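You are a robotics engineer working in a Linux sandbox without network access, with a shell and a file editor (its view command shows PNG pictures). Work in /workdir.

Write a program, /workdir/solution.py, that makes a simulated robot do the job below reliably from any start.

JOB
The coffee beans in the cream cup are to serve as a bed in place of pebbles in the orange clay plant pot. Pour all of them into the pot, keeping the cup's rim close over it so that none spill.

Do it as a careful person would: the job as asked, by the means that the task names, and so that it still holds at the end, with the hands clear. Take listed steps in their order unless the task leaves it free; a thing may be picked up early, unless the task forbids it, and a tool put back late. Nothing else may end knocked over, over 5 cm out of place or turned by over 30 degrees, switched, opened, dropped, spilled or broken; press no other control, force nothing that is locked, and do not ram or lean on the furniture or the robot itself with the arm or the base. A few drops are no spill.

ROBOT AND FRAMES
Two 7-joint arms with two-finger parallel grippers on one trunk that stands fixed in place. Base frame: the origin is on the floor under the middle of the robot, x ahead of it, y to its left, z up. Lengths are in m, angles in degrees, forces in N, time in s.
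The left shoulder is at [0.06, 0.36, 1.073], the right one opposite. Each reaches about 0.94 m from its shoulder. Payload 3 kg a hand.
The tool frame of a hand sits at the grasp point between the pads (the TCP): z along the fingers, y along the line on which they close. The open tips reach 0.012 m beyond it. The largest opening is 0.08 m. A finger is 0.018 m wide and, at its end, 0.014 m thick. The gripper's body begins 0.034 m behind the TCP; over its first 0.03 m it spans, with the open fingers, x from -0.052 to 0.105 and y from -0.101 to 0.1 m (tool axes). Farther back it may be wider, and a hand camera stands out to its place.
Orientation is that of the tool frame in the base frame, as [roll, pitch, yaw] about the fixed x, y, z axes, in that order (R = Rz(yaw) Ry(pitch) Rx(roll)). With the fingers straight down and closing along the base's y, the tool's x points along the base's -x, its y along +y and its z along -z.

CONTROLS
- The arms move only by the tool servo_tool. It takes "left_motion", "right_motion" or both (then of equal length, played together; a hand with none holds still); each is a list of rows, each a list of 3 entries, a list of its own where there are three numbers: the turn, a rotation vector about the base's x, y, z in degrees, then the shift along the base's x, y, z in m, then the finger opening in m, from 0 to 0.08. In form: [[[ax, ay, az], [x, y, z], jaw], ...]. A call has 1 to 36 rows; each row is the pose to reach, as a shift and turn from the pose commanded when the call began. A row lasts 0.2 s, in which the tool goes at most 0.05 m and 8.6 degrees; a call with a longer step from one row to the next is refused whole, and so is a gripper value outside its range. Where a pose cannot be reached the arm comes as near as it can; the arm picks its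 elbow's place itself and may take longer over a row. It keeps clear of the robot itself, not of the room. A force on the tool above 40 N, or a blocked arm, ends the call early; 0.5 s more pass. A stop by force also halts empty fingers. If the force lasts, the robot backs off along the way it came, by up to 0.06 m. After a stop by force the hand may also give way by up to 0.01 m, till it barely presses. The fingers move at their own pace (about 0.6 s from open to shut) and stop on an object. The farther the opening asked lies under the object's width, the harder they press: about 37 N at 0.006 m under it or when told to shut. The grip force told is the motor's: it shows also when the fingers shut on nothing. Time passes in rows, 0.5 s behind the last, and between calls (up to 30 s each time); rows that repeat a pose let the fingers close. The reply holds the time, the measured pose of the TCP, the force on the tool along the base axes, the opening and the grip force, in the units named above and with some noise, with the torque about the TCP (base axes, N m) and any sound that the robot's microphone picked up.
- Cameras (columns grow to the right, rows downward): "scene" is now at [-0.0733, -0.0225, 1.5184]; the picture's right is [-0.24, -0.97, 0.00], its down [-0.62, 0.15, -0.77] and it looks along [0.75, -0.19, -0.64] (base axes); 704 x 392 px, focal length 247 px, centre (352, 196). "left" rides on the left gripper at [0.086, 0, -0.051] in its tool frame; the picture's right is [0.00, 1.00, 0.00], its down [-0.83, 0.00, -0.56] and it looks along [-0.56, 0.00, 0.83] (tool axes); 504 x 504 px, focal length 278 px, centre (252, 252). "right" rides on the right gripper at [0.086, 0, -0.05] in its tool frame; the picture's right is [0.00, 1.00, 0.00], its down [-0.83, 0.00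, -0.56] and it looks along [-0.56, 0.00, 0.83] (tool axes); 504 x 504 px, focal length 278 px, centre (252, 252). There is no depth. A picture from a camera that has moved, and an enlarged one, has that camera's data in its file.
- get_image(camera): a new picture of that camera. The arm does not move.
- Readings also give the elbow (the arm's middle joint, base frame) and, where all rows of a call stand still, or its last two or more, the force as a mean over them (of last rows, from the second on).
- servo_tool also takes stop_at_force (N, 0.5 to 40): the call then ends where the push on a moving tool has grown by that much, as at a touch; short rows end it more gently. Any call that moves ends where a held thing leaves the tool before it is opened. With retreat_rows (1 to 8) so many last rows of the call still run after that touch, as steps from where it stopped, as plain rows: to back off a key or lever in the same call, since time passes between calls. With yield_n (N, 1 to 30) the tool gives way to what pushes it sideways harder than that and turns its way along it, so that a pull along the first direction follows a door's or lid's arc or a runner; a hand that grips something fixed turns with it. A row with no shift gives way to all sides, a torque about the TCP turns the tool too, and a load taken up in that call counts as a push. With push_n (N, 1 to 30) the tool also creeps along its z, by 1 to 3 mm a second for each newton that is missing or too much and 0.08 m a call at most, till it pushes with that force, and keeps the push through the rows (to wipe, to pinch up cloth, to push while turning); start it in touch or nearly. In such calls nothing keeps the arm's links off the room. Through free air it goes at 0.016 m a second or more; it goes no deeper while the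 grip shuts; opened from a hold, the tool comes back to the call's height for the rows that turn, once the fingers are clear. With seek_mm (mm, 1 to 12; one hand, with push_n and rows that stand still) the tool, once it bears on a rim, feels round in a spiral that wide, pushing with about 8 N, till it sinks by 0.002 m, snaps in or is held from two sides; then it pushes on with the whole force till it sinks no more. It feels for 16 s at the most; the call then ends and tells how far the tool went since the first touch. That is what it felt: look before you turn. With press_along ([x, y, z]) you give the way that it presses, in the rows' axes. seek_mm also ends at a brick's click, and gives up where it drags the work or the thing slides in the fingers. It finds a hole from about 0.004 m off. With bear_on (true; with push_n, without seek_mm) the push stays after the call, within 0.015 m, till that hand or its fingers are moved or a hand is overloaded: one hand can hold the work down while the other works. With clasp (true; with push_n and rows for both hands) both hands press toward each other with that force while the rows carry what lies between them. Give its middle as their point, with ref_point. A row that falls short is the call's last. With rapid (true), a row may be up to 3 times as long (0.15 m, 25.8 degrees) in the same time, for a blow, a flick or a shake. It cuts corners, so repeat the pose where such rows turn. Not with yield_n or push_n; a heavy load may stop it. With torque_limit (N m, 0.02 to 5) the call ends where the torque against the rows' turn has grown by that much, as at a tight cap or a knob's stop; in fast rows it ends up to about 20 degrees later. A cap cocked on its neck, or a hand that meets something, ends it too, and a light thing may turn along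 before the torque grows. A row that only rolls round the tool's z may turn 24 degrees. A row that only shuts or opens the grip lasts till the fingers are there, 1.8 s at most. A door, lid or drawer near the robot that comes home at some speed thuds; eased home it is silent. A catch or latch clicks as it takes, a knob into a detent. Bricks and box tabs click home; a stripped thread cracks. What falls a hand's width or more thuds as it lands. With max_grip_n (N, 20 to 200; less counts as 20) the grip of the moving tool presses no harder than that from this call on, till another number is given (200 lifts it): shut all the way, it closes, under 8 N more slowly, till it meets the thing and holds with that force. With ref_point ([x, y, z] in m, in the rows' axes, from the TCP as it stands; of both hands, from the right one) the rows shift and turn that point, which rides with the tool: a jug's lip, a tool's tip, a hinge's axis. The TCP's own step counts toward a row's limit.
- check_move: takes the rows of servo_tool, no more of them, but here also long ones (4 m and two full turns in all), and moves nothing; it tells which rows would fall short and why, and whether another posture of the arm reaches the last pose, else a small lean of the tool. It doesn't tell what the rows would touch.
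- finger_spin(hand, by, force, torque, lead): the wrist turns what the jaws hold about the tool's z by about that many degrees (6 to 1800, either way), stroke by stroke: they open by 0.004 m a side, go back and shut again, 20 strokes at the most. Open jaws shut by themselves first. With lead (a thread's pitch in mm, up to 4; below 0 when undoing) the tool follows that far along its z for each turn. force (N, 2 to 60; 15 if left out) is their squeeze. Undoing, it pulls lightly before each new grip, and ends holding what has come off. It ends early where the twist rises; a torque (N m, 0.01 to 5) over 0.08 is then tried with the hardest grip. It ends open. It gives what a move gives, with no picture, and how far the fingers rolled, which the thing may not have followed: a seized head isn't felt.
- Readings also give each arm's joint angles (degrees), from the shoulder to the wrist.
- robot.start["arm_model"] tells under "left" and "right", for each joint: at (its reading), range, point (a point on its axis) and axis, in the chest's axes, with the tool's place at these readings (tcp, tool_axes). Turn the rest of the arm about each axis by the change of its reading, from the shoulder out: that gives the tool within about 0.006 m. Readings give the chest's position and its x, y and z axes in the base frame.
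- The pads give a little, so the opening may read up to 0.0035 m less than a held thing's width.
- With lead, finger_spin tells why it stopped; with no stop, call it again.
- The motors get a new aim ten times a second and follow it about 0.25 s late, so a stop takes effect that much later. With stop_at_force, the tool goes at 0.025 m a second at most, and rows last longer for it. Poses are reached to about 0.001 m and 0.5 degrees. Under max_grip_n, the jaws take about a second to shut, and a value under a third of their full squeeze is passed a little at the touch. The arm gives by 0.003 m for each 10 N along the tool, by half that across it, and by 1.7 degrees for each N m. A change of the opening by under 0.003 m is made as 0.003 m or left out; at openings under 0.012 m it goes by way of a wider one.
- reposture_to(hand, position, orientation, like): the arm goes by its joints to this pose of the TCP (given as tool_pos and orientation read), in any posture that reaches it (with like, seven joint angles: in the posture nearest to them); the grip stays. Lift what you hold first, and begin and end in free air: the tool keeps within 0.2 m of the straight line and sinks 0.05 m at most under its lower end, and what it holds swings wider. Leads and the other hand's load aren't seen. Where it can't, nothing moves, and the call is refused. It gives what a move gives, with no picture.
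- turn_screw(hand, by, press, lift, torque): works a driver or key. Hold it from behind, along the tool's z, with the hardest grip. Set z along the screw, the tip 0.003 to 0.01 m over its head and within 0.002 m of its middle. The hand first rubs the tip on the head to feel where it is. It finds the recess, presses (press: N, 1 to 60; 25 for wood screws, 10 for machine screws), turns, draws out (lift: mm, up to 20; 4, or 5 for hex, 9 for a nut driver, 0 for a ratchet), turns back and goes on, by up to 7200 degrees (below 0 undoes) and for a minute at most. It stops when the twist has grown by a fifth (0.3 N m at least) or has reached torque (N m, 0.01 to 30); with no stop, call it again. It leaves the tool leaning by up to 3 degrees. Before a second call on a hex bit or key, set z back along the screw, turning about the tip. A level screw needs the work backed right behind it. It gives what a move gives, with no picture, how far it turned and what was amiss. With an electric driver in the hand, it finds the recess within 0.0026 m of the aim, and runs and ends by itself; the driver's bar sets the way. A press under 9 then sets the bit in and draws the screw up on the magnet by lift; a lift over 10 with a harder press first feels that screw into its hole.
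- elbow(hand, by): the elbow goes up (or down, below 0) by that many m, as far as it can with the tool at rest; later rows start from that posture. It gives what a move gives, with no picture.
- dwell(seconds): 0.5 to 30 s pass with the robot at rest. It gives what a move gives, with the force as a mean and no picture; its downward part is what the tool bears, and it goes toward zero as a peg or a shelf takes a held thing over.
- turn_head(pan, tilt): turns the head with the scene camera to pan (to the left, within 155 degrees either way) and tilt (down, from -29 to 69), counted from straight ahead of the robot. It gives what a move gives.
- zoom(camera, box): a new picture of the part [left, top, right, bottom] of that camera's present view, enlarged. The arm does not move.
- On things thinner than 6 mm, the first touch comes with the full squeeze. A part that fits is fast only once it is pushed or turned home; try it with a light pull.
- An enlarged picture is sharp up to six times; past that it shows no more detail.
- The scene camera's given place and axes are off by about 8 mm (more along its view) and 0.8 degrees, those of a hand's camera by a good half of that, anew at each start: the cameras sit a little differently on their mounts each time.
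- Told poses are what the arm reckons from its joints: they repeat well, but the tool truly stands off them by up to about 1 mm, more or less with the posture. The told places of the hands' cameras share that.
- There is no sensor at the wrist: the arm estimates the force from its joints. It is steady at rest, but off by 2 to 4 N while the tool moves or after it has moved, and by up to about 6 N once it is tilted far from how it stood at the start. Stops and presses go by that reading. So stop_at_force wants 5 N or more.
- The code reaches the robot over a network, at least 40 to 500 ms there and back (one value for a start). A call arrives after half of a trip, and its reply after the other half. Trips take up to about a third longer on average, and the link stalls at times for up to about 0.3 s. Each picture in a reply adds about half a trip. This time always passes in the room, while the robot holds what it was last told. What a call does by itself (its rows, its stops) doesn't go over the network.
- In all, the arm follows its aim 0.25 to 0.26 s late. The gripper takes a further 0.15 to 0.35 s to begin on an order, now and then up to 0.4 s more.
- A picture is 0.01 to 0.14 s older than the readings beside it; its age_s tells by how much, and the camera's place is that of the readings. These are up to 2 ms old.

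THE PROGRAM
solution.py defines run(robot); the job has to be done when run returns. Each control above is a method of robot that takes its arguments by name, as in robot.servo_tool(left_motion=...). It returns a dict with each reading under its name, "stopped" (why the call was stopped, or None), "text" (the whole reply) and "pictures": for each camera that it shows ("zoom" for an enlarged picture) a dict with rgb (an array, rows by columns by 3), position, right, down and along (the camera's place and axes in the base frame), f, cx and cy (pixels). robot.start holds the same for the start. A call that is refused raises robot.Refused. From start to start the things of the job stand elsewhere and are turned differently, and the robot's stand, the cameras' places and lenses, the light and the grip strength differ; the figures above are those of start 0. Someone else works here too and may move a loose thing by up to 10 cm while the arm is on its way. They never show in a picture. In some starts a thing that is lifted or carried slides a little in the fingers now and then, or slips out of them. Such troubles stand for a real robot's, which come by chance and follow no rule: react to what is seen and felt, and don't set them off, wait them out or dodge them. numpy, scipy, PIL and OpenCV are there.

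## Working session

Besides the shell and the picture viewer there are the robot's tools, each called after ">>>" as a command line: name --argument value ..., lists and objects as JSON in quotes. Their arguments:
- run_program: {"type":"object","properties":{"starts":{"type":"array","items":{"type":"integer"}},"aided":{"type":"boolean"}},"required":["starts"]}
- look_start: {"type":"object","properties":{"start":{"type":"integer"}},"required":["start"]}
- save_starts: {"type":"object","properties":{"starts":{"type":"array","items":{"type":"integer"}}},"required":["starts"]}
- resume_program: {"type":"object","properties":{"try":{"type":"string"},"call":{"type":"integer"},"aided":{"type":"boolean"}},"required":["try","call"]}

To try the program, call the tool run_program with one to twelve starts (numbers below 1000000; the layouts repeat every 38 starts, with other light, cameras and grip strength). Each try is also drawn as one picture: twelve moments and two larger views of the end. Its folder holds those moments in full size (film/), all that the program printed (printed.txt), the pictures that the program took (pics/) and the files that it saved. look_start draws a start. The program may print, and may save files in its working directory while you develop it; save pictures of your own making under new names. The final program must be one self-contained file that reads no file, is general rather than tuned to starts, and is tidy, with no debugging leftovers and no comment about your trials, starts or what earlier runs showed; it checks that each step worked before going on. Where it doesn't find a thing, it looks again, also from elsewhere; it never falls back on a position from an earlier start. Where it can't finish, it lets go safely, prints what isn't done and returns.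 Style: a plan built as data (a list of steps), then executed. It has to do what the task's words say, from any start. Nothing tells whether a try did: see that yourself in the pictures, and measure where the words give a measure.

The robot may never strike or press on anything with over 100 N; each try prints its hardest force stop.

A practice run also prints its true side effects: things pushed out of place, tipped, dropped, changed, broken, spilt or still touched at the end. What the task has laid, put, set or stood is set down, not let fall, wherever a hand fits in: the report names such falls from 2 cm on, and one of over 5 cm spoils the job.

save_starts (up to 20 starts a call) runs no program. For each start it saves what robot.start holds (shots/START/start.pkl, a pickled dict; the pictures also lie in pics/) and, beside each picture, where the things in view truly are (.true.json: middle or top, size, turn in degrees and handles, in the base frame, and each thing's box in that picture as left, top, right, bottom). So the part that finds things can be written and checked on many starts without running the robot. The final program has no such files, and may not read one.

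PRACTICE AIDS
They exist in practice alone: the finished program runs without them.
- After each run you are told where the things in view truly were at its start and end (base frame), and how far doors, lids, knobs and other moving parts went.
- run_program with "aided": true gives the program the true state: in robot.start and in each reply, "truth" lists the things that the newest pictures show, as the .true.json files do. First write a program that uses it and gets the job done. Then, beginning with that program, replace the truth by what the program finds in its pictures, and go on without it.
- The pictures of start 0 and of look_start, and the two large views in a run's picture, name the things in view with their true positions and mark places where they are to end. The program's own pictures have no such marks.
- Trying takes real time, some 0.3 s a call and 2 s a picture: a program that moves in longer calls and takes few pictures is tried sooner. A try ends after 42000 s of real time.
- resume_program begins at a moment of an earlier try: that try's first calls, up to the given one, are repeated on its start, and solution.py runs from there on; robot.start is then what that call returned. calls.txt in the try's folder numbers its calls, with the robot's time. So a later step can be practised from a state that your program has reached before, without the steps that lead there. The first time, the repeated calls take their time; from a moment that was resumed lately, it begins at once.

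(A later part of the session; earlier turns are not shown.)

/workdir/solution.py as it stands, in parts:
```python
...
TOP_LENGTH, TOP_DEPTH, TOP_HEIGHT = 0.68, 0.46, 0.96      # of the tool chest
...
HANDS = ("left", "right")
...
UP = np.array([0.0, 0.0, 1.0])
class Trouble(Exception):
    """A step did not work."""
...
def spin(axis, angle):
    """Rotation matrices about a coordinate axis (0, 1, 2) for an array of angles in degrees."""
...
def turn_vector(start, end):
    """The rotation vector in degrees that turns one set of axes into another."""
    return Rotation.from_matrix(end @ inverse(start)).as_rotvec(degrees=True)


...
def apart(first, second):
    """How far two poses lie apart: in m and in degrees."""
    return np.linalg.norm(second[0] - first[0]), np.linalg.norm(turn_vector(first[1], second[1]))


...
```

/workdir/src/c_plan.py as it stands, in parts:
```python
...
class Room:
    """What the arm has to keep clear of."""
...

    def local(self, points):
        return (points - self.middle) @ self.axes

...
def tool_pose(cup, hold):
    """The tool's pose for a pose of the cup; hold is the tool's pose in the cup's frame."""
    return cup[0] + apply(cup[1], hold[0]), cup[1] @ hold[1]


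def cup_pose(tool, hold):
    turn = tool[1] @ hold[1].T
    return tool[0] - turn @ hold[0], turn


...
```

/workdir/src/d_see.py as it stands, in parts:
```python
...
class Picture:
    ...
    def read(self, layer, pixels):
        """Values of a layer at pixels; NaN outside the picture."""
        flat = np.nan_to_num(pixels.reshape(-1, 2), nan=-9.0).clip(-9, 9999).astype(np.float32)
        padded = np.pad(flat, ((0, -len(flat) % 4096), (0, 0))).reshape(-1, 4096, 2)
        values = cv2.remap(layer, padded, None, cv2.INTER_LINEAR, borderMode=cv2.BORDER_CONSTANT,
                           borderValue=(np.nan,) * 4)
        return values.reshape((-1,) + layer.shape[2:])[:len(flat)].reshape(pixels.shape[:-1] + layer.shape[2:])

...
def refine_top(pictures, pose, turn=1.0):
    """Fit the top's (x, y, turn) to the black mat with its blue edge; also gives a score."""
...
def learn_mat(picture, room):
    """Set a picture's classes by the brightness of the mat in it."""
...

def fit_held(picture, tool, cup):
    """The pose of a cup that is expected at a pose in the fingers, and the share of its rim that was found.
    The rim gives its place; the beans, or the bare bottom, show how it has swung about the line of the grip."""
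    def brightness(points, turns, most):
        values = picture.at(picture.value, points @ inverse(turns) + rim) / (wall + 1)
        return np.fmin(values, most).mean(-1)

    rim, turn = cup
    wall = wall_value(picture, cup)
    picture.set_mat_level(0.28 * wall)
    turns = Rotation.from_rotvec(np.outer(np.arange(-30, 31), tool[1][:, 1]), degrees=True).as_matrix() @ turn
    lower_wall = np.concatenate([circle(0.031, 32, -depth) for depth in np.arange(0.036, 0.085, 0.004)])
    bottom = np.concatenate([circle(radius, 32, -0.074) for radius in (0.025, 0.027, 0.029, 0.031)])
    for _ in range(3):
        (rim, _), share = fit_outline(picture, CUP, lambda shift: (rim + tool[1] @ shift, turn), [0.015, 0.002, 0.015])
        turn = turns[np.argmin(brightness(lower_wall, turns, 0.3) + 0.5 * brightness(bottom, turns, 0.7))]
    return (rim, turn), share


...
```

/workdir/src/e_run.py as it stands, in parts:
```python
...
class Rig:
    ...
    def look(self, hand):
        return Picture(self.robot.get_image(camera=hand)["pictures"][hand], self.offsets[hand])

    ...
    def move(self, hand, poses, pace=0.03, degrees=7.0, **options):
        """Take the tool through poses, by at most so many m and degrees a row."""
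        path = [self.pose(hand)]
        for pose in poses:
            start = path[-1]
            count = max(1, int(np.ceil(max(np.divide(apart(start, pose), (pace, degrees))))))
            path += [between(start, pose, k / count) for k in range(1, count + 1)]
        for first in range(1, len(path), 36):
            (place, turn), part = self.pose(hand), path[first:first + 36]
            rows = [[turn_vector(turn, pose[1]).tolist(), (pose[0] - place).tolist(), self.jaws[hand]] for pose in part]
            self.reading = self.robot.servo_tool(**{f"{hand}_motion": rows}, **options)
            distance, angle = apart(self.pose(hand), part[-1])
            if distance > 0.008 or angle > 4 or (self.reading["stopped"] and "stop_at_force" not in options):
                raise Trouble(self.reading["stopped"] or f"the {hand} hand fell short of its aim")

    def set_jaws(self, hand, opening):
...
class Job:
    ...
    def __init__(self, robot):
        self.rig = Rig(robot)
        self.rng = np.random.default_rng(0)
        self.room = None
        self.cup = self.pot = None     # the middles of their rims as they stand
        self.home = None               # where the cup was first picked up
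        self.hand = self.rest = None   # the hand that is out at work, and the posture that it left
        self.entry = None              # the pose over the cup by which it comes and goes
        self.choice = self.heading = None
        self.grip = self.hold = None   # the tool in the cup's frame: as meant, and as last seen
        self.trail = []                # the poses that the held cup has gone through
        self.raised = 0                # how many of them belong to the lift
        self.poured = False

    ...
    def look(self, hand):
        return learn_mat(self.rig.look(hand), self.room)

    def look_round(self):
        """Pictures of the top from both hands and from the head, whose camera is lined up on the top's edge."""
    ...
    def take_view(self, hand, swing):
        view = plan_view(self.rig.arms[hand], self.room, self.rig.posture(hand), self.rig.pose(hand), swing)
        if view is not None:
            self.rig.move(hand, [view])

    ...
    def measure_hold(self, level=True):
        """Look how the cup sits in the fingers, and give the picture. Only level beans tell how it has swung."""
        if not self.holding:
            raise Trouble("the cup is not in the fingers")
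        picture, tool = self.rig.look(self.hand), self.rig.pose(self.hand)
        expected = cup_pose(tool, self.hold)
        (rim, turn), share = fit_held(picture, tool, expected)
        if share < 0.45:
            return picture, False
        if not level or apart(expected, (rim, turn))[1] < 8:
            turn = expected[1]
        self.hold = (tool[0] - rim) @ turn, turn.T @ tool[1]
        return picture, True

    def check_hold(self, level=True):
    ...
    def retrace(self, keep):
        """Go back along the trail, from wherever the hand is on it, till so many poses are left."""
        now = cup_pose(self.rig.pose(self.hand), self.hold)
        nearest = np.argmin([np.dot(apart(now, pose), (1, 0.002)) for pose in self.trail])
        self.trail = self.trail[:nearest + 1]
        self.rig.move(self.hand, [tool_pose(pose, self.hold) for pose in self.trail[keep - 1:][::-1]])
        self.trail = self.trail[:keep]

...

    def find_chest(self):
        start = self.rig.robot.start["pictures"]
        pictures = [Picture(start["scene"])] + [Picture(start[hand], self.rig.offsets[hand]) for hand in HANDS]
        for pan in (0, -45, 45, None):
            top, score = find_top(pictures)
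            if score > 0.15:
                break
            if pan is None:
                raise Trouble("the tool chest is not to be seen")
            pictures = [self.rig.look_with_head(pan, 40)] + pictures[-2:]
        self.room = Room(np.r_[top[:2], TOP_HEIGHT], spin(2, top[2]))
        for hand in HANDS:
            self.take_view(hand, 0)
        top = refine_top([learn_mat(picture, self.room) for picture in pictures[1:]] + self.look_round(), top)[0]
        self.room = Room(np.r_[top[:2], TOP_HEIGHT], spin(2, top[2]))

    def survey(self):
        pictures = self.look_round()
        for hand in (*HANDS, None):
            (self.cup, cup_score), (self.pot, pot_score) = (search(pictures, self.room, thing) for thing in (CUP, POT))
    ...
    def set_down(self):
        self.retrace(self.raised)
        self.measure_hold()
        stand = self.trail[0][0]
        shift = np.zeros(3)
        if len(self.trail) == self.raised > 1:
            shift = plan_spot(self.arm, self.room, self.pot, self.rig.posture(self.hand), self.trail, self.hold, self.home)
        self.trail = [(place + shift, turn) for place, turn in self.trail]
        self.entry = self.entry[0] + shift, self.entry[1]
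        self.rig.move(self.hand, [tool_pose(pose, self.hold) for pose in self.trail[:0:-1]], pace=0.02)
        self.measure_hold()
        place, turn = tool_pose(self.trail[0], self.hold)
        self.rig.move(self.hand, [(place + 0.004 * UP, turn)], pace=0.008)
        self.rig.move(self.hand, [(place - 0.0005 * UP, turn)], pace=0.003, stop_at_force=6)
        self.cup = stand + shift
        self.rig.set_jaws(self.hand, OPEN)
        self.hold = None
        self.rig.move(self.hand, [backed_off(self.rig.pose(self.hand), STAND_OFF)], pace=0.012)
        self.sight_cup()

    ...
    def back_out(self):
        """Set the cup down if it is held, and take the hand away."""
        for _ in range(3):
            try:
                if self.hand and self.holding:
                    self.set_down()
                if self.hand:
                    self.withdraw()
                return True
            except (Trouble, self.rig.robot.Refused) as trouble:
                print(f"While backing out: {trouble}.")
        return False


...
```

>>> run_program --starts '[40,41,43]'

```text
start 40: the program ran to its end; ended at 97 s after 53 calls; force stops 0; side effects: none; picture: runs/007_start40/film.png
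truly, at the start (base frame, m): coffee bean cup middle [0.811, -0.104, 1.0], turned 174.0 degrees; clay pot middle [0.66, 0.15, 1.004], turned 153.0 degrees; lags drawer middle [0.665, 0.422, 1.37], slid to 0.0 (shut 0.0, open 0.11); spacers drawer middle [0.665, 0.422, 1.312], slid to 0.0 (shut 0.0, open 0.11); green anchors drawer middle [0.665, 0.422, 1.254], slid to 0.0 (shut 0.0, open 0.11); o-rings drawer middle [0.724, 0.362, 1.312], slid to 0.0 (shut 0.0, open 0.11); shims drawer middle [0.724, 0.362, 1.486], slid to 0.0 (shut 0.0, open 0.11); grommets drawer middle [0.724, 0.362, 1.254], slid to -0.0 (shut 0.0, open 0.11); plugs drawer middle [0.665, 0.422, 1.196], slid to 0.0 (shut 0.0, open 0.11); yellow wire nuts drawer middle [0.784, 0.303, 1.312], slid to 0.0 (shut 0.0, open 0.11); wing nuts drawer middle [0.724, 0.362, 1.196], slid to 0.0 (shut 0.0, open 0.11); blue anchors drawer middle [0.784, 0.303, 1.486], slid to 0.0 (shut 0.0, open 0.11); grey wire nuts drawer middle [0.665, 0.422, 1.138], slid to -0.0 (shut 0.0, open 0.11); clips drawer middle [0.784, 0.303, 1.254], slid to 0.0 (shut 0.0, open 0.11); toggles drawer middle [0.724, 0.362, 1.138], slid to 0.0 (shut 0.0, open 0.11); bumpers drawer middle [0.784, 0.303, 1.196], slid to -0.0 (shut 0.0, open 0.11)
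truly, at the end (base frame, m): coffee bean cup middle [0.813, -0.108, 1.0], turned 171.0 degrees; clay pot middle [0.66, 0.15, 1.004], turned 153.0 degrees; red wire nuts drawer middle [0.665, 0.422, 1.428], slid to 0.0 (shut 0.0, open 0.11); lock nuts drawer middle [0.665, 0.422, 1.486], slid to 0.0 (shut 0.0, open 0.11); lags drawer middle [0.665, 0.422, 1.37], slid to 0.0 (shut 0.0, open 0.11); spacers drawer middle [0.665, 0.422, 1.312], slid to 0.0 (shut 0.0, open 0.11); first aid cabinet door middle [0.289, 0.712, 1.48], turned to 0.0 degrees (shut 0.0, open 105.0); green anchors drawer middle [0.665, 0.422, 1.254], slid to 0.0 (shut 0.0, open 0.11); white anchors drawer middle [0.724, 0.362, 1.428], slid to 0.0 (shut 0.0, open 0.11); shims drawer middle [0.724, 0.362, 1.486], slid to 0.0 (shut 0.0, open 0.11); brads drawer middle [0.724, 0.362, 1.37], slid to 0.0 (shut 0.0, open 0.11); o-rings drawer middle [0.724, 0.362, 1.312], slid to 0.0 (shut 0.0, open 0.11); plugs drawer middle [0.665, 0.422, 1.196], slid to 0.0 (shut 0.0, open 0.11); grommets drawer middle [0.724, 0.362, 1.254], slid to -0.0 (shut 0.0, open 0.11); grey wire nuts drawer middle [0.665, 0.422, 1.138], slid to -0.0 (shut 0.0, open 0.11); eyes drawer middle [0.784, 0.303, 1.428], slid to 0.0 (shut 0.0, open 0.11)
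truly, parts that move: lags drawer slides from 0 (shut) to 110 (open) mm: 0 at the start, 0 to 0 on the way, 0 at the end; spacers drawer slides from 0 (shut) to 110 (open) mm: 0 at the start, 0 to 0 on the way, 0 at the end; green anchors drawer slides from 0 (shut) to 110 (open) mm: 0 at the start, 0 to 0 on the way, 0 at the end; o-rings drawer slides from 0 (shut) to 110 (open) mm: 0 at the start, 0 to 0 on the way, 0 at the end; shims drawer slides from 0 (shut) to 110 (open) mm: 0 at the start, 0 to 0 on the way, 0 at the end; grommets drawer slides from 0 (shut) to 110 (open) mm: -0 at the start, -0 to -0 on the way, -0 at the end; plugs drawer slides from 0 (shut) to 110 (open) mm: 0 at the start, 0 to 0 on the way, 0 at the end; yellow wire nuts drawer slides from 0 (shut) to 110 (open) mm: 0 at the start, 0 to 0 on the way, 0 at the end
Done: the beans are in the pot and the cup stands empty.

start 41: the program ran to its end; ended at 139 s after 85 calls; force stops 0; side effects: none; picture: runs/007_start41/film.png
truly, at the start (base frame, m): coffee bean cup middle [0.81, -0.001, 1.0], turned -55.0 degrees; clay pot middle [0.6, 0.2, 1.004], turned -93.0 degrees; lags drawer middle [0.7, 0.457, 1.37], slid to 0.0 (shut 0.0, open 0.11); spacers drawer middle [0.7, 0.457, 1.312], slid to 0.0 (shut 0.0, open 0.11); green anchors drawer middle [0.7, 0.457, 1.254], slid to 0.0 (shut 0.0, open 0.11); brads drawer middle [0.76, 0.398, 1.37], slid to 0.0 (shut 0.0, open 0.11); o-rings drawer middle [0.76, 0.398, 1.312], slid to 0.0 (shut 0.0, open 0.11); grommets drawer middle [0.76, 0.398, 1.254], slid to -0.0 (shut 0.0, open 0.11); plugs drawer middle [0.7, 0.457, 1.196], slid to 0.0 (shut 0.0, open 0.11); cotters drawer middle [0.819, 0.339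, 1.37], slid to 0.0 (shut 0.0, open 0.11); wing nuts drawer middle [0.76, 0.398, 1.196], slid to 0.0 (shut 0.0, open 0.11); yellow wire nuts drawer middle [0.819, 0.339, 1.312], slid to 0.0 (shut 0.0, open 0.11); grey wire nuts drawer middle [0.7, 0.457, 1.138], slid to -0.0 (shut 0.0, open 0.11); clips drawer middle [0.819, 0.339, 1.254], slid to 0.0 (shut 0.0, open 0.11); toggles drawer middle [0.76, 0.398, 1.138], slid to 0.0 (shut 0.0, open 0.11); bumpers drawer middle [0.819, 0.339, 1.196], slid to -0.0 (shut 0.0, open 0.11)
truly, at the end (base frame, m): coffee bean cup middle [0.811, -0.002, 1.0], turned -63.0 degrees; clay pot middle [0.6, 0.2, 1.004], turned -93.0 degrees; red wire nuts drawer middle [0.7, 0.457, 1.428], slid to 0.0 (shut 0.0, open 0.11); lock nuts drawer middle [0.7, 0.457, 1.486], slid to 0.0 (shut 0.0, open 0.11); lags drawer middle [0.7, 0.457, 1.37], slid to 0.0 (shut 0.0, open 0.11); first aid cabinet door middle [0.324, 0.748, 1.48], turned to 0.0 degrees (shut 0.0, open 105.0); spacers drawer middle [0.7, 0.457, 1.312], slid to 0.0 (shut 0.0, open 0.11); green anchors drawer middle [0.7, 0.457, 1.254], slid to 0.0 (shut 0.0, open 0.11); white anchors drawer middle [0.76, 0.398, 1.428], slid to 0.0 (shut 0.0, open 0.11); shims drawer middle [0.76, 0.398, 1.486], slid to 0.0 (shut 0.0, open 0.11); brads drawer middle [0.76, 0.398, 1.37], slid to 0.0 (shut 0.0, open 0.11); o-rings drawer middle [0.76, 0.398, 1.312], slid to 0.0 (shut 0.0, open 0.11); plugs drawer middle [0.7, 0.457, 1.196], slid to 0.0 (shut 0.0, open 0.11)
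truly, parts that move: lags drawer slides from 0 (shut) to 110 (open) mm: 0 at the start, 0 to 0 on the way, 0 at the end; spacers drawer slides from 0 (shut) to 110 (open) mm: 0 at the start, 0 to 0 on the way, 0 at the end; green anchors drawer slides from 0 (shut) to 110 (open) mm: 0 at the start, 0 to 0 on the way, 0 at the end; brads drawer slides from 0 (shut) to 110 (open) mm: 0 at the start, 0 to 0 on the way, 0 at the end; o-rings drawer slides from 0 (shut) to 110 (open) mm: 0 at the start, 0 to 0 on the way, 0 at the end; grommets drawer slides from 0 (shut) to 110 (open) mm: -0 at the start, -0 to -0 on the way, -0 at the end; plugs drawer slides from 0 (shut) to 110 (open) mm: 0 at the start, 0 to 0 on the way, 0 at the end; cotters drawer slides from 0 (shut) to 110 (open) mm: 0 at the start, 0 to 0 on the way, 0 at the end
Could not lift the cup: stopped in row 5 (right hand): the held thing left the tool; the commanded pose is now the measured one.
Done: the beans are in the pot and the cup stands empty.

start 43: the program ran to its end; ended at 95 s after 52 calls; force stops 0; side effects: none; picture: runs/007_start43/film.png
truly, at the start (base frame, m): coffee bean cup middle [0.657, -0.648, 1.0], turned 54.0 degrees; clay pot middle [0.531, -0.38, 1.004], turned -177.0 degrees; spacers drawer middle [0.768, -0.172, 1.312], slid to 0.0 (shut 0.0, open 0.11); lags drawer middle [0.768, -0.172, 1.37], slid to 0.0 (shut 0.0, open 0.11); green anchors drawer middle [0.768, -0.172, 1.254], slid to 0.0 (shut 0.0, open 0.11); red wire nuts drawer middle [0.768, -0.172, 1.428], slid to 0.0 (shut 0.0, open 0.11); plugs drawer middle [0.768, -0.172, 1.196], slid to 0.0 (shut 0.0, open 0.11); lock nuts drawer middle [0.768, -0.172, 1.486], slid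 to 0.0 (shut 0.0, open 0.11); o-rings drawer middle [0.768, -0.256, 1.312], slid to 0.0 (shut 0.0, open 0.11); wire nut middle [0.763, -0.17, 1.139], turned -94.0 degrees; brads drawer middle [0.768, -0.256, 1.37], slid to 0.0 (shut 0.0, open 0.11); grey wire nuts drawer middle [0.768, -0.172, 1.138], slid to -0.0 (shut 0.0, open 0.11); grommets drawer middle [0.768, -0.256, 1.254], slid to -0.0 (shut 0.0, open 0.11); catches drawer middle [0.768, -0.424, 1.312], slid to 0.0 (shut 0.0, open 0.11); rivets drawer middle [0.768, -0.424, 1.37], slid to 0.0 (shut 0.0, open 0.11); fuses drawer middle [0.768, -0.508, 1.312], slid to -0.0 (shut 0.0, open 0.11)
truly, at the end (base frame, m): coffee bean cup middle [0.658, -0.648, 1.0], turned 59.0 degrees; clay pot middle [0.531, -0.38, 1.004], turned -177.0 degrees; spacers drawer middle [0.768, -0.172, 1.312], slid to 0.0 (shut 0.0, open 0.11); lags drawer middle [0.768, -0.172, 1.37], slid to 0.0 (shut 0.0, open 0.11); green anchors drawer middle [0.768, -0.172, 1.254], slid to 0.0 (shut 0.0, open 0.11); red wire nuts drawer middle [0.768, -0.172, 1.428], slid to 0.0 (shut 0.0, open 0.11); plugs drawer middle [0.768, -0.172, 1.196], slid to 0.0 (shut 0.0, open 0.11); lock nuts drawer middle [0.768, -0.172, 1.486], slid to 0.0 (shut 0.0, open 0.11); wall anchor middle [0.8, -0.17, 1.247], turned -87.0 degrees; wire nut middle [0.763, -0.17, 1.139], turned -94.0 degrees; o-rings drawer middle [0.768, -0.256, 1.312], slid to 0.0 (shut 0.0, open 0.11); brads drawer middle [0.768, -0.256, 1.37], slid to 0.0 (shut 0.0, open 0.11); grey wire nuts drawer middle [0.768, -0.172, 1.138], slid to -0.0 (shut 0.0, open 0.11); grommets drawer middle [0.768, -0.256, 1.254], slid to -0.0 (shut 0.0, open 0.11); eyes drawer middle [0.768, -0.34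, 1.428], slid to 0.0 (shut 0.0, open 0.11); blue anchors drawer middle [0.768, -0.34, 1.486], slid to 0.0 (shut 0.0, open 0.11)
truly, parts that move: spacers drawer slides from 0 (shut) to 110 (open) mm: 0 at the start, 0 to 0 on the way, 0 at the end; lags drawer slides from 0 (shut) to 110 (open) mm: 0 at the start, 0 to 0 on the way, 0 at the end; green anchors drawer slides from 0 (shut) to 110 (open) mm: 0 at the start, 0 to 0 on the way, 0 at the end; red wire nuts drawer slides from 0 (shut) to 110 (open) mm: 0 at the start, 0 to 0 on the way, 0 at the end; plugs drawer slides from 0 (shut) to 110 (open) mm: 0 at the start, 0 to 0 on the way, 0 at the end; lock nuts drawer slides from 0 (shut) to 110 (open) mm: 0 at the start, 0 to 0 on the way, 0 at the end; o-rings drawer slides from 0 (shut) to 110 (open) mm: 0 at the start, 0 to 0 on the way, 0 at the end; brads drawer slides from 0 (shut) to 110 (open) mm: 0 at the start, 0 to 0 on the way, 0 at the end
Done: the beans are in the pot and the cup stands empty.
```

```bash
cd /workdir; cat runs/007_start40/notes.txt | sed 's/array//g' | cut -c1-170; grep -E "fit_held|beans" runs/007_start41/notes.txt runs/007_start43/notes.txt -h | sed 's/array//g; s/ *fit_held//' | tr '\n' ' '; ls runs/007_start40/pics | grep png | tr '\n' ' '
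```

```text
find the tool chest
   mv 2.1 l [ 0.3 -0.8 -0.2] [1.3, -0.7, -0.5] 0.0799 0.2  
   mv 4.7 r [-0.8  0.3  0.3] [1.0, -0.8, 0.2] 0.0799 0.1  
find the cup and the pot
    search ('cream cup', ([ 0.8099, -0.1055,  1.04  ]), 0.57)
    search ('clay pot', ([0.6626, 0.1489, 1.048 ]), 0.52)
choose a grip
    plan_grip ('right', [-55.294, 29.565, -21.963, 18.216, 0.67, -8.493, 0.0, 0.001, 0.0, 0.0, 0.0, 0.001], 0.18, 0.92)
    plan_entry (([ 0.7166, -0.0857,  1.2078]), ([  5.,  19.,  35.,  91., -75.,  72., -81.]), np.float64(0.06))
reach for the cup
   mv 24.3 r [ 0.1  0.1 -0. ] [-1.3, 1.1, -0.6] 0.0799 0.0  
    fit_standing ('cream cup', ([ 0.8099, -0.1041,  1.0402]), 0.94)
   mv 26.3 r [-0.2  0.1 -0.2] [-1.3, 1.1, -1.1] 0.0799 0.0  
    search ('clay pot', ([0.6626, 0.1489, 1.048 ]), 0.47)
    fit_standing ('cream cup', ([ 0.8101, -0.1038,  1.0399]), 0.75)
   mv 31.2 r [ 0.1 -0.2  0.2] [-2.3, 2.6, -0.2] 0.0799 0.0  
    fit_standing ('cream cup', ([ 0.8102, -0.1036,  1.04  ]), 0.98)
   mv 33.5 r [ 0.3 -0.4  0.5] [-1.6, 1.8, 0.3] 0.0799 0.1  
grip the cup
    fit_held (([15.2,  0.4, -0.8]), 1, 0.8)
lift the cup
   mv 37.5 r [-0.8  1.2 -0.2] [-0.8, 1.8, -2.0] 0.074 22.1  
    fit_held (([15.4,  0.3, -0.5]), 1, 0.8)
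   mv 39.7 r [ 0.1  0.  -0.2] [-1.2, 0.3, -3.3] 0.074 22.4  
    fit_held (([15.1,  0.5, -0.5]), 2, 0.83)
bring its rim over the pot
    plan_pour ([-53.894, 29.637, -21.403, 18.325, -4.102, -13.005, -0.0, 0.001, 0.0, 0.001, 0.0, 0.001], 0.16, 0.94)
   mv 49.1 r [ 0.7 -0.  -0.6] [-0.8, 2.0, -2.6] 0.0733 21.3  
    fit_held (([15.9,  0.4, -0.5]), 3, 0.81)
   mv 51.8 r [-0.6  0.5  1.1] [0.3, 0.8, -2.0] 0.0733 20.5  
    fit_held (([15.6,  1.5,  0.4]), 1, 0.86)
    fit_standing ('clay pot', ([0.6593, 0.1489, 1.0466]), 0.85)
pour out the beans
   mv 54.9 r [ 0.2 -0.5  0.2] [0.1, -1.1, -1.2] 0.0733 20.9  
    fit_held (([16.5,  0.6, -0.8]), 5, 0.75)
    fit_standing ('clay pot', ([0.6558, 0.154 , 1.046 ]), 0.58)
   mv 62.0 r [-0.6 -0.1  0. ] [-1.5, -1.9, -0.6] 0.0733 20.5  
   mv 63.6 r [ 0.4 -0.1 -0.1] [-1.8, -2.0, -0.9] 0.0733 20.6  
   mv 73.3 r [-0.7  0.9 -0.3] [-0.4, 0.3, -2.2] 0.0733 20.6  
    fit_held (([16.6,  1.1,  0.4]), 2, 0.89)
    beans_in 0
set the cup back
   mv 79.5 r [ 0.1 -0.7  0.4] [-1.9, 2.7, -2.3] 0.0733 20.5  
    fit_held (([15.9,  0.7,  1. ]), 2, 0.88)
    plan_spot [-0.0001  0.0009 -0.    ]
   mv 81.9 r [0.6 0.3 0.2] [-1.0, 1.1, -1.4] 0.0733 19.9  
    fit_held (([16.2, -0. , -1.1]), 3, 0.8)
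   mv 83.3 r [ 0.1  0.4 -0.6] [-2.7, 1.0, -2.2] 0.0733 20.4  
   mv 84.4 r [-0.6 -0.1  1.9] [-1.7, 0.8, 0.9] 0.0733 20.5  
   mv 88.8 r [ 0.3 -0.4  0.2] [-1.1, 1.4, -1.0] 0.0799 0.1  
    fit_standing ('cream cup', ([ 0.8119, -0.1079,  1.0398]), 0.74)
take the hand away
   mv 93.0 r [-0.4 -0.2 -0.4] [-0.3, 2.1, -1.8] 0.0799 0.2  
 (([13.6,  0.1, -1.8]), 2, 0.77)  (([13.7, -0.1, -1.5]), 2, 0.74)  (([14.4,  0.2, -1.1]), 2, 0.79)  (([14.4, -0. , -0.7]), 2, 0.78)  (([14.4, -0.2, -1. ]), 2, 0.77)  (([14.6,  0.2, -1. ]), 2, 0.85)  (([15.4,  1. , -0.6]), 3, 0.81) pour out the beans  (([15.7,  0.5, -1.3]), 6, 0.86)  (([16.7,  0.6, -0.5]), 0, 0.78)     beans_in 0  (([15.3,  0.5, -0.1]), 0, 0.89)  (([15.1,  0.2, -0.2]), 0, 0.88)  (([15.2,  0.6, -0.7]), 2, 0.81)  (([15.1,  0.5, -0.5]), 2, 0.82)  (([14.8,  0.6, -0.6]), 4, 0.79)  (([15. ,  0.5, -0.8]), 2, 0.8)  (([14.3,  0.3, -0.7]), 3, 0.76) pour out the beans  (([10.6, -1.7,  1. ]), 9, 0.8)  (([15.8,  0.6,  1.2]), 2, 0.83)     beans_in 0  (([16. ,  0.6,  0.8]), 2, 0.81)  (([16.3,  0.3,  2.3]), 0, 0.85) 000_left.png 000_right.png 000_scene.png 005_zoom.png 006_left.png 007_right.png 009_zoom.png 010_left.png 011_right.png 016_right.png 020_zoom.png 021_left.png 022_right.png 023_right.png 025_right.png 029_right.png 031_right.png 034_right.png 037_right.png 039_right.png 042_right.png 049_right.png 052_right.png 054_right.png 060_right.png 
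```

View /workdir/runs/007_start41/film.png

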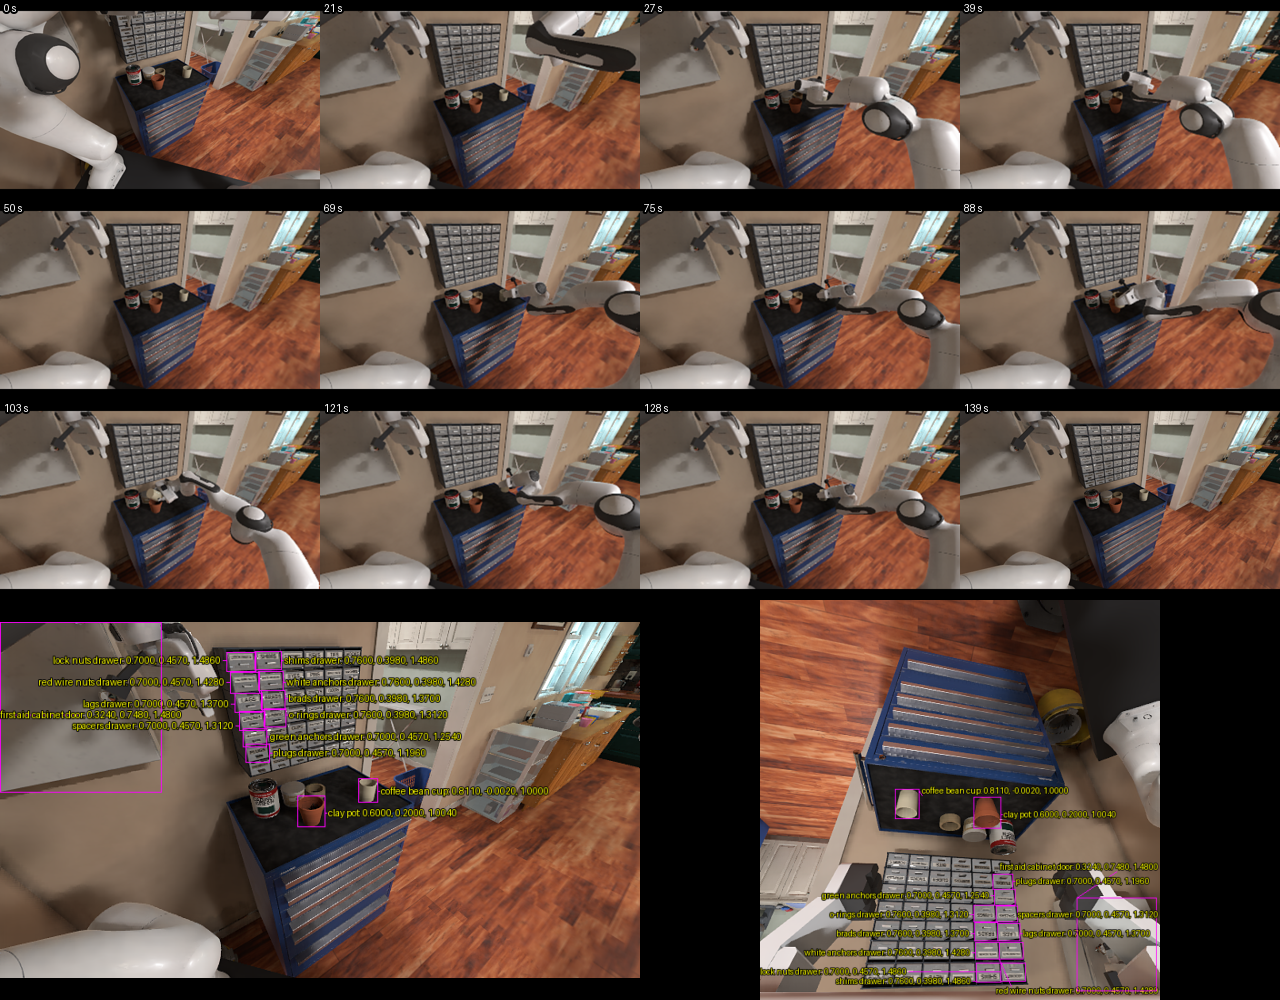

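```bash
cd /workdir && cat > strip.py <<'E'
import sys,glob,cv2,numpy as np,re
rows=[];S=int(sys.argv[1]);sel=eval(sys.argv[2])
for d in sys.argv[3:]:
    fs=sorted(glob.glob(d+'/pics/*.png'));cam=fs[-1].split('_')[-1];hs=[f for f in fs if f.endswith(cam)];ims=[]
    for k in sel:
        f=[f for f in fs if 'zoom' in f][k[1]] if isinstance(k,tuple) else hs[k]
        im=cv2.resize(cv2.imread(f),(S,S),interpolation=cv2.INTER_AREA);im=(255*(im/255.)**0.65).astype('u1')
        cv2.putText(im,d.split('start')[-1]+' '+f.split('/')[-1][:-4],(3,13),0,.42,(0,255,255),1);ims.append(im)
    rows.append(np.hstack(ims))
per=max(1,1700//rows[0].shape[1])
while len(rows)%per:rows.append(rows[0]*0)
cv2.imwrite('v/a.png',np.vstack([np.hstack(rows[k:k+per]) for k in range(0,len(rows),per)]))
E
python strip.py 280 '[("z",1),("z",-1),-6,-5,-4,-1]' runs/007_start4[013]
```

```text
(no output)
```

View /workdir/v/a.png

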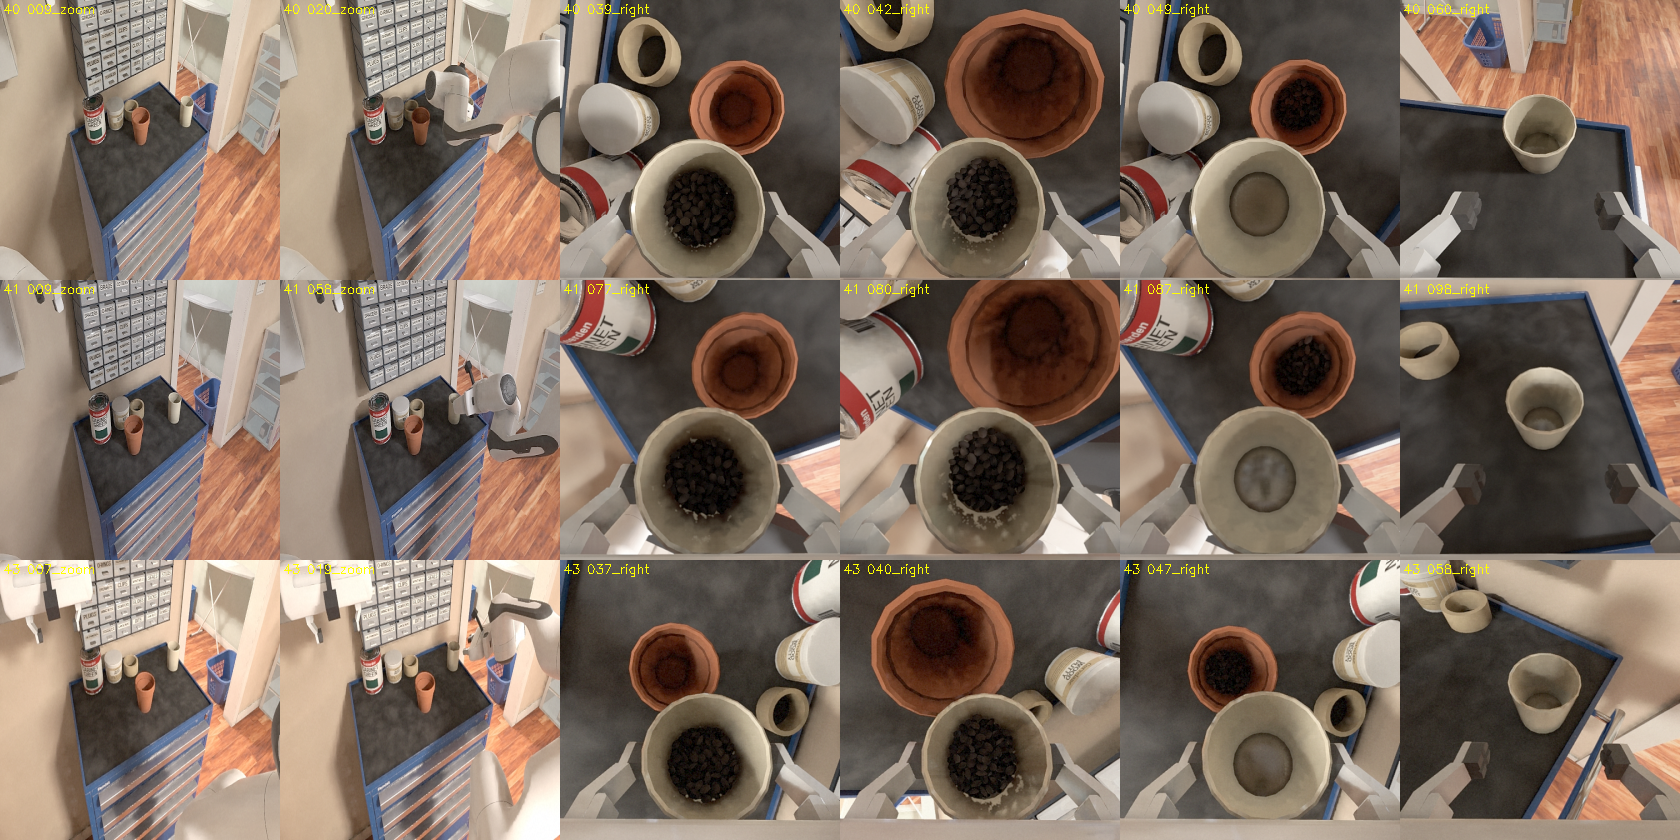

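```bash
cd /workdir && python - <<'E'
p='src/e_run.py';s=open(p).read()
def rep(a,b):
    global s
    assert s.count(a)==1,(s.count(a),a);s=s.replace(a,b)
rep('''            (place, turn), part = self.pose(hand), path[first:first + 36]
            rows = [[turn_vector(turn, pose[1]).tolist(), (pose[0] - place).tolist(), self.jaws[hand]] for pose in part]
            self.reading = self.robot.servo_tool(**{f"{hand}_motion": rows}, **options)
            distance, angle = apart(self.pose(hand), part[-1])
            if distance > 0.008 or angle > 4 or (self.reading["stopped"] and "stop_at_force" not in options):
                raise Trouble(self.reading["stopped"] or f"the {hand} hand fell short of its aim")
''','''            place, turn = self.pose(hand)
            rows = [[turn_vector(turn, pose[1]).tolist(), (pose[0] - place).tolist(), self.jaws[hand]]
                    for pose in path[first:first + 36]]
            self.reading = self.robot.servo_tool(**{f"{hand}_motion": rows}, **options)
            if self.reading["stopped"] and "stop_at_force" in options:
                return
            if self.reading["stopped"]:
                raise Trouble(self.reading["stopped"])
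        distance, angle = apart(self.pose(hand), path[-1])
        if distance > 0.008 or angle > 4:
            raise Trouble(f"the {hand} hand fell short of its aim")

    def wait(self, seconds):
        self.reading = self.robot.dwell(seconds=seconds)
''')
rep('''        self.entry = None              # the pose over the cup by which it comes and goes
''','''        self.entry = self.over = None  # the pose and posture over the cup by which it comes and goes
''')
rep('''        """Look how the cup sits in the fingers, and give the picture. Only level beans tell how it has swung."""
        if not self.holding:
            raise Trouble("the cup is not in the fingers")
        picture, tool = self.rig.look(self.hand), self.rig.pose(self.hand)
        expected = cup_pose(tool, self.hold)
        (rim, turn), share = fit_held(picture, tool, expected)
        if share < 0.45:
            return picture, False
        if not level or apart(expected, (rim, turn))[1] < 8:
            turn = expected[1]
        self.hold = (tool[0] - rim) @ turn, turn.T @ tool[1]
        return picture, True
''','''        """Look how the cup sits in the fingers; gives the picture, and whether the cup could be made out in it.
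        How it has swung shows only while the beans lie level."""
        if not self.holding:
            raise Trouble("the cup is not in the fingers")
        picture, tool = self.rig.look(self.hand), self.rig.pose(self.hand)
        expected = cup_pose(tool, self.hold)
        (rim, turn), share = fit_held(picture, tool, expected, 30 if level else 0)
        if share < 0.45:
            return picture, False
        if apart(expected, (rim, turn))[1] < 8:
            turn = expected[1]
        self.hold = (tool[0] - rim) @ turn, turn.T @ tool[1]
        return picture, True
''')
rep('''    def find_chest(self):
        start''','''    def find_chest(self):
        start''')
rep('''        for hand in HANDS:
            self.take_view(hand, 0)
        top = refine_top([learn_mat(picture, self.room) for picture in pictures[1:]] + self.look_round(), top)[0]
        self.room = Room(np.r_[top[:2], TOP_HEIGHT], spin(2, top[2]))

    def survey(self):
        pictures = self.look_round()
''','''        for hand in HANDS:
            self.take_view(hand, 0)
        pictures = pictures[1:] + [self.look(hand) for hand in HANDS]
        self.room = Room.at(refine_top([learn_mat(picture, self.room) for picture in pictures], top)[0])

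    def survey(self):
        pictures = self.look_round()
''')
rep('''        self.room = Room(np.r_[top[:2], TOP_HEIGHT], spin(2, top[2]))
''','''        self.room = Room.at(top)
''')
rep('''        self.measure_hold()
        place, turn = tool_pose(self.trail[0], self.hold)
        self.rig.move(self.hand, [(place + 0.004 * UP, turn)], pace=0.008)
        self.rig.move(self.hand, [(place - 0.0005 * UP, turn)], pace=0.003, stop_at_force=6)
''','''        self.trail = self.trail[:2]
        self.measure_hold()
        place, turn = tool_pose(self.trail[0], self.hold)
        self.rig.move(self.hand, [(place, turn)], pace=0.004, stop_at_force=7)
''')
rep('''        self.retrace(self.raised)
        self.measure_hold()
        stand = self.trail[0][0]
''','''        self.retrace(self.raised)
        seen = self.measure_hold()[1]
''')
rep('''        self.rig.move(self.hand, [tool_pose(pose, self.hold) for pose in self.trail[:0:-1]], pace=0.02)
''','''        feel = {} if seen else {"stop_at_force": 7}
        self.rig.move(self.hand, [tool_pose(pose, self.hold) for pose in self.trail[:0:-1]], pace=0.02, **feel)
''')
rep("        self.cup = stand + shift\n","        self.cup = self.trail[0][0]\n")
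rep('''            try:
                if self.hand and self.holding:''','''            try:
                self.rig.wait(1)
                if self.hand and self.holding:''')
open(p,'w').write(s)

p='src/c_plan.py';s=open(p).read()
rep('''    def local(self, points):''','''    @classmethod
    def at(cls, top):
        """The room round a top at (x, y, turn)."""
        return cls(np.r_[top[:2], TOP_HEIGHT], spin(2, top[2]))

    def local(self, points):''')
open(p,'w').write(s)
p='src/d_see.py';s=open(p).read()
rep("def fit_held(picture, tool, cup):","def fit_held(picture, tool, cup, most_swing):")
rep('''    turns = Rotation.from_rotvec(np.outer(np.arange(-30, 31), tool[1][:, 1]), degrees=True).as_matrix() @ turn
''','''    swings = np.outer(np.arange(-most_swing, most_swing + 1), tool[1][:, 1])
    turns = Rotation.from_rotvec(swings, degrees=True).as_matrix() @ turn
''')
open(p,'w').write(s)
E
cat src/*.py dbg.py > solution.py; python -c "import solution"
```

```text
(no output)
```

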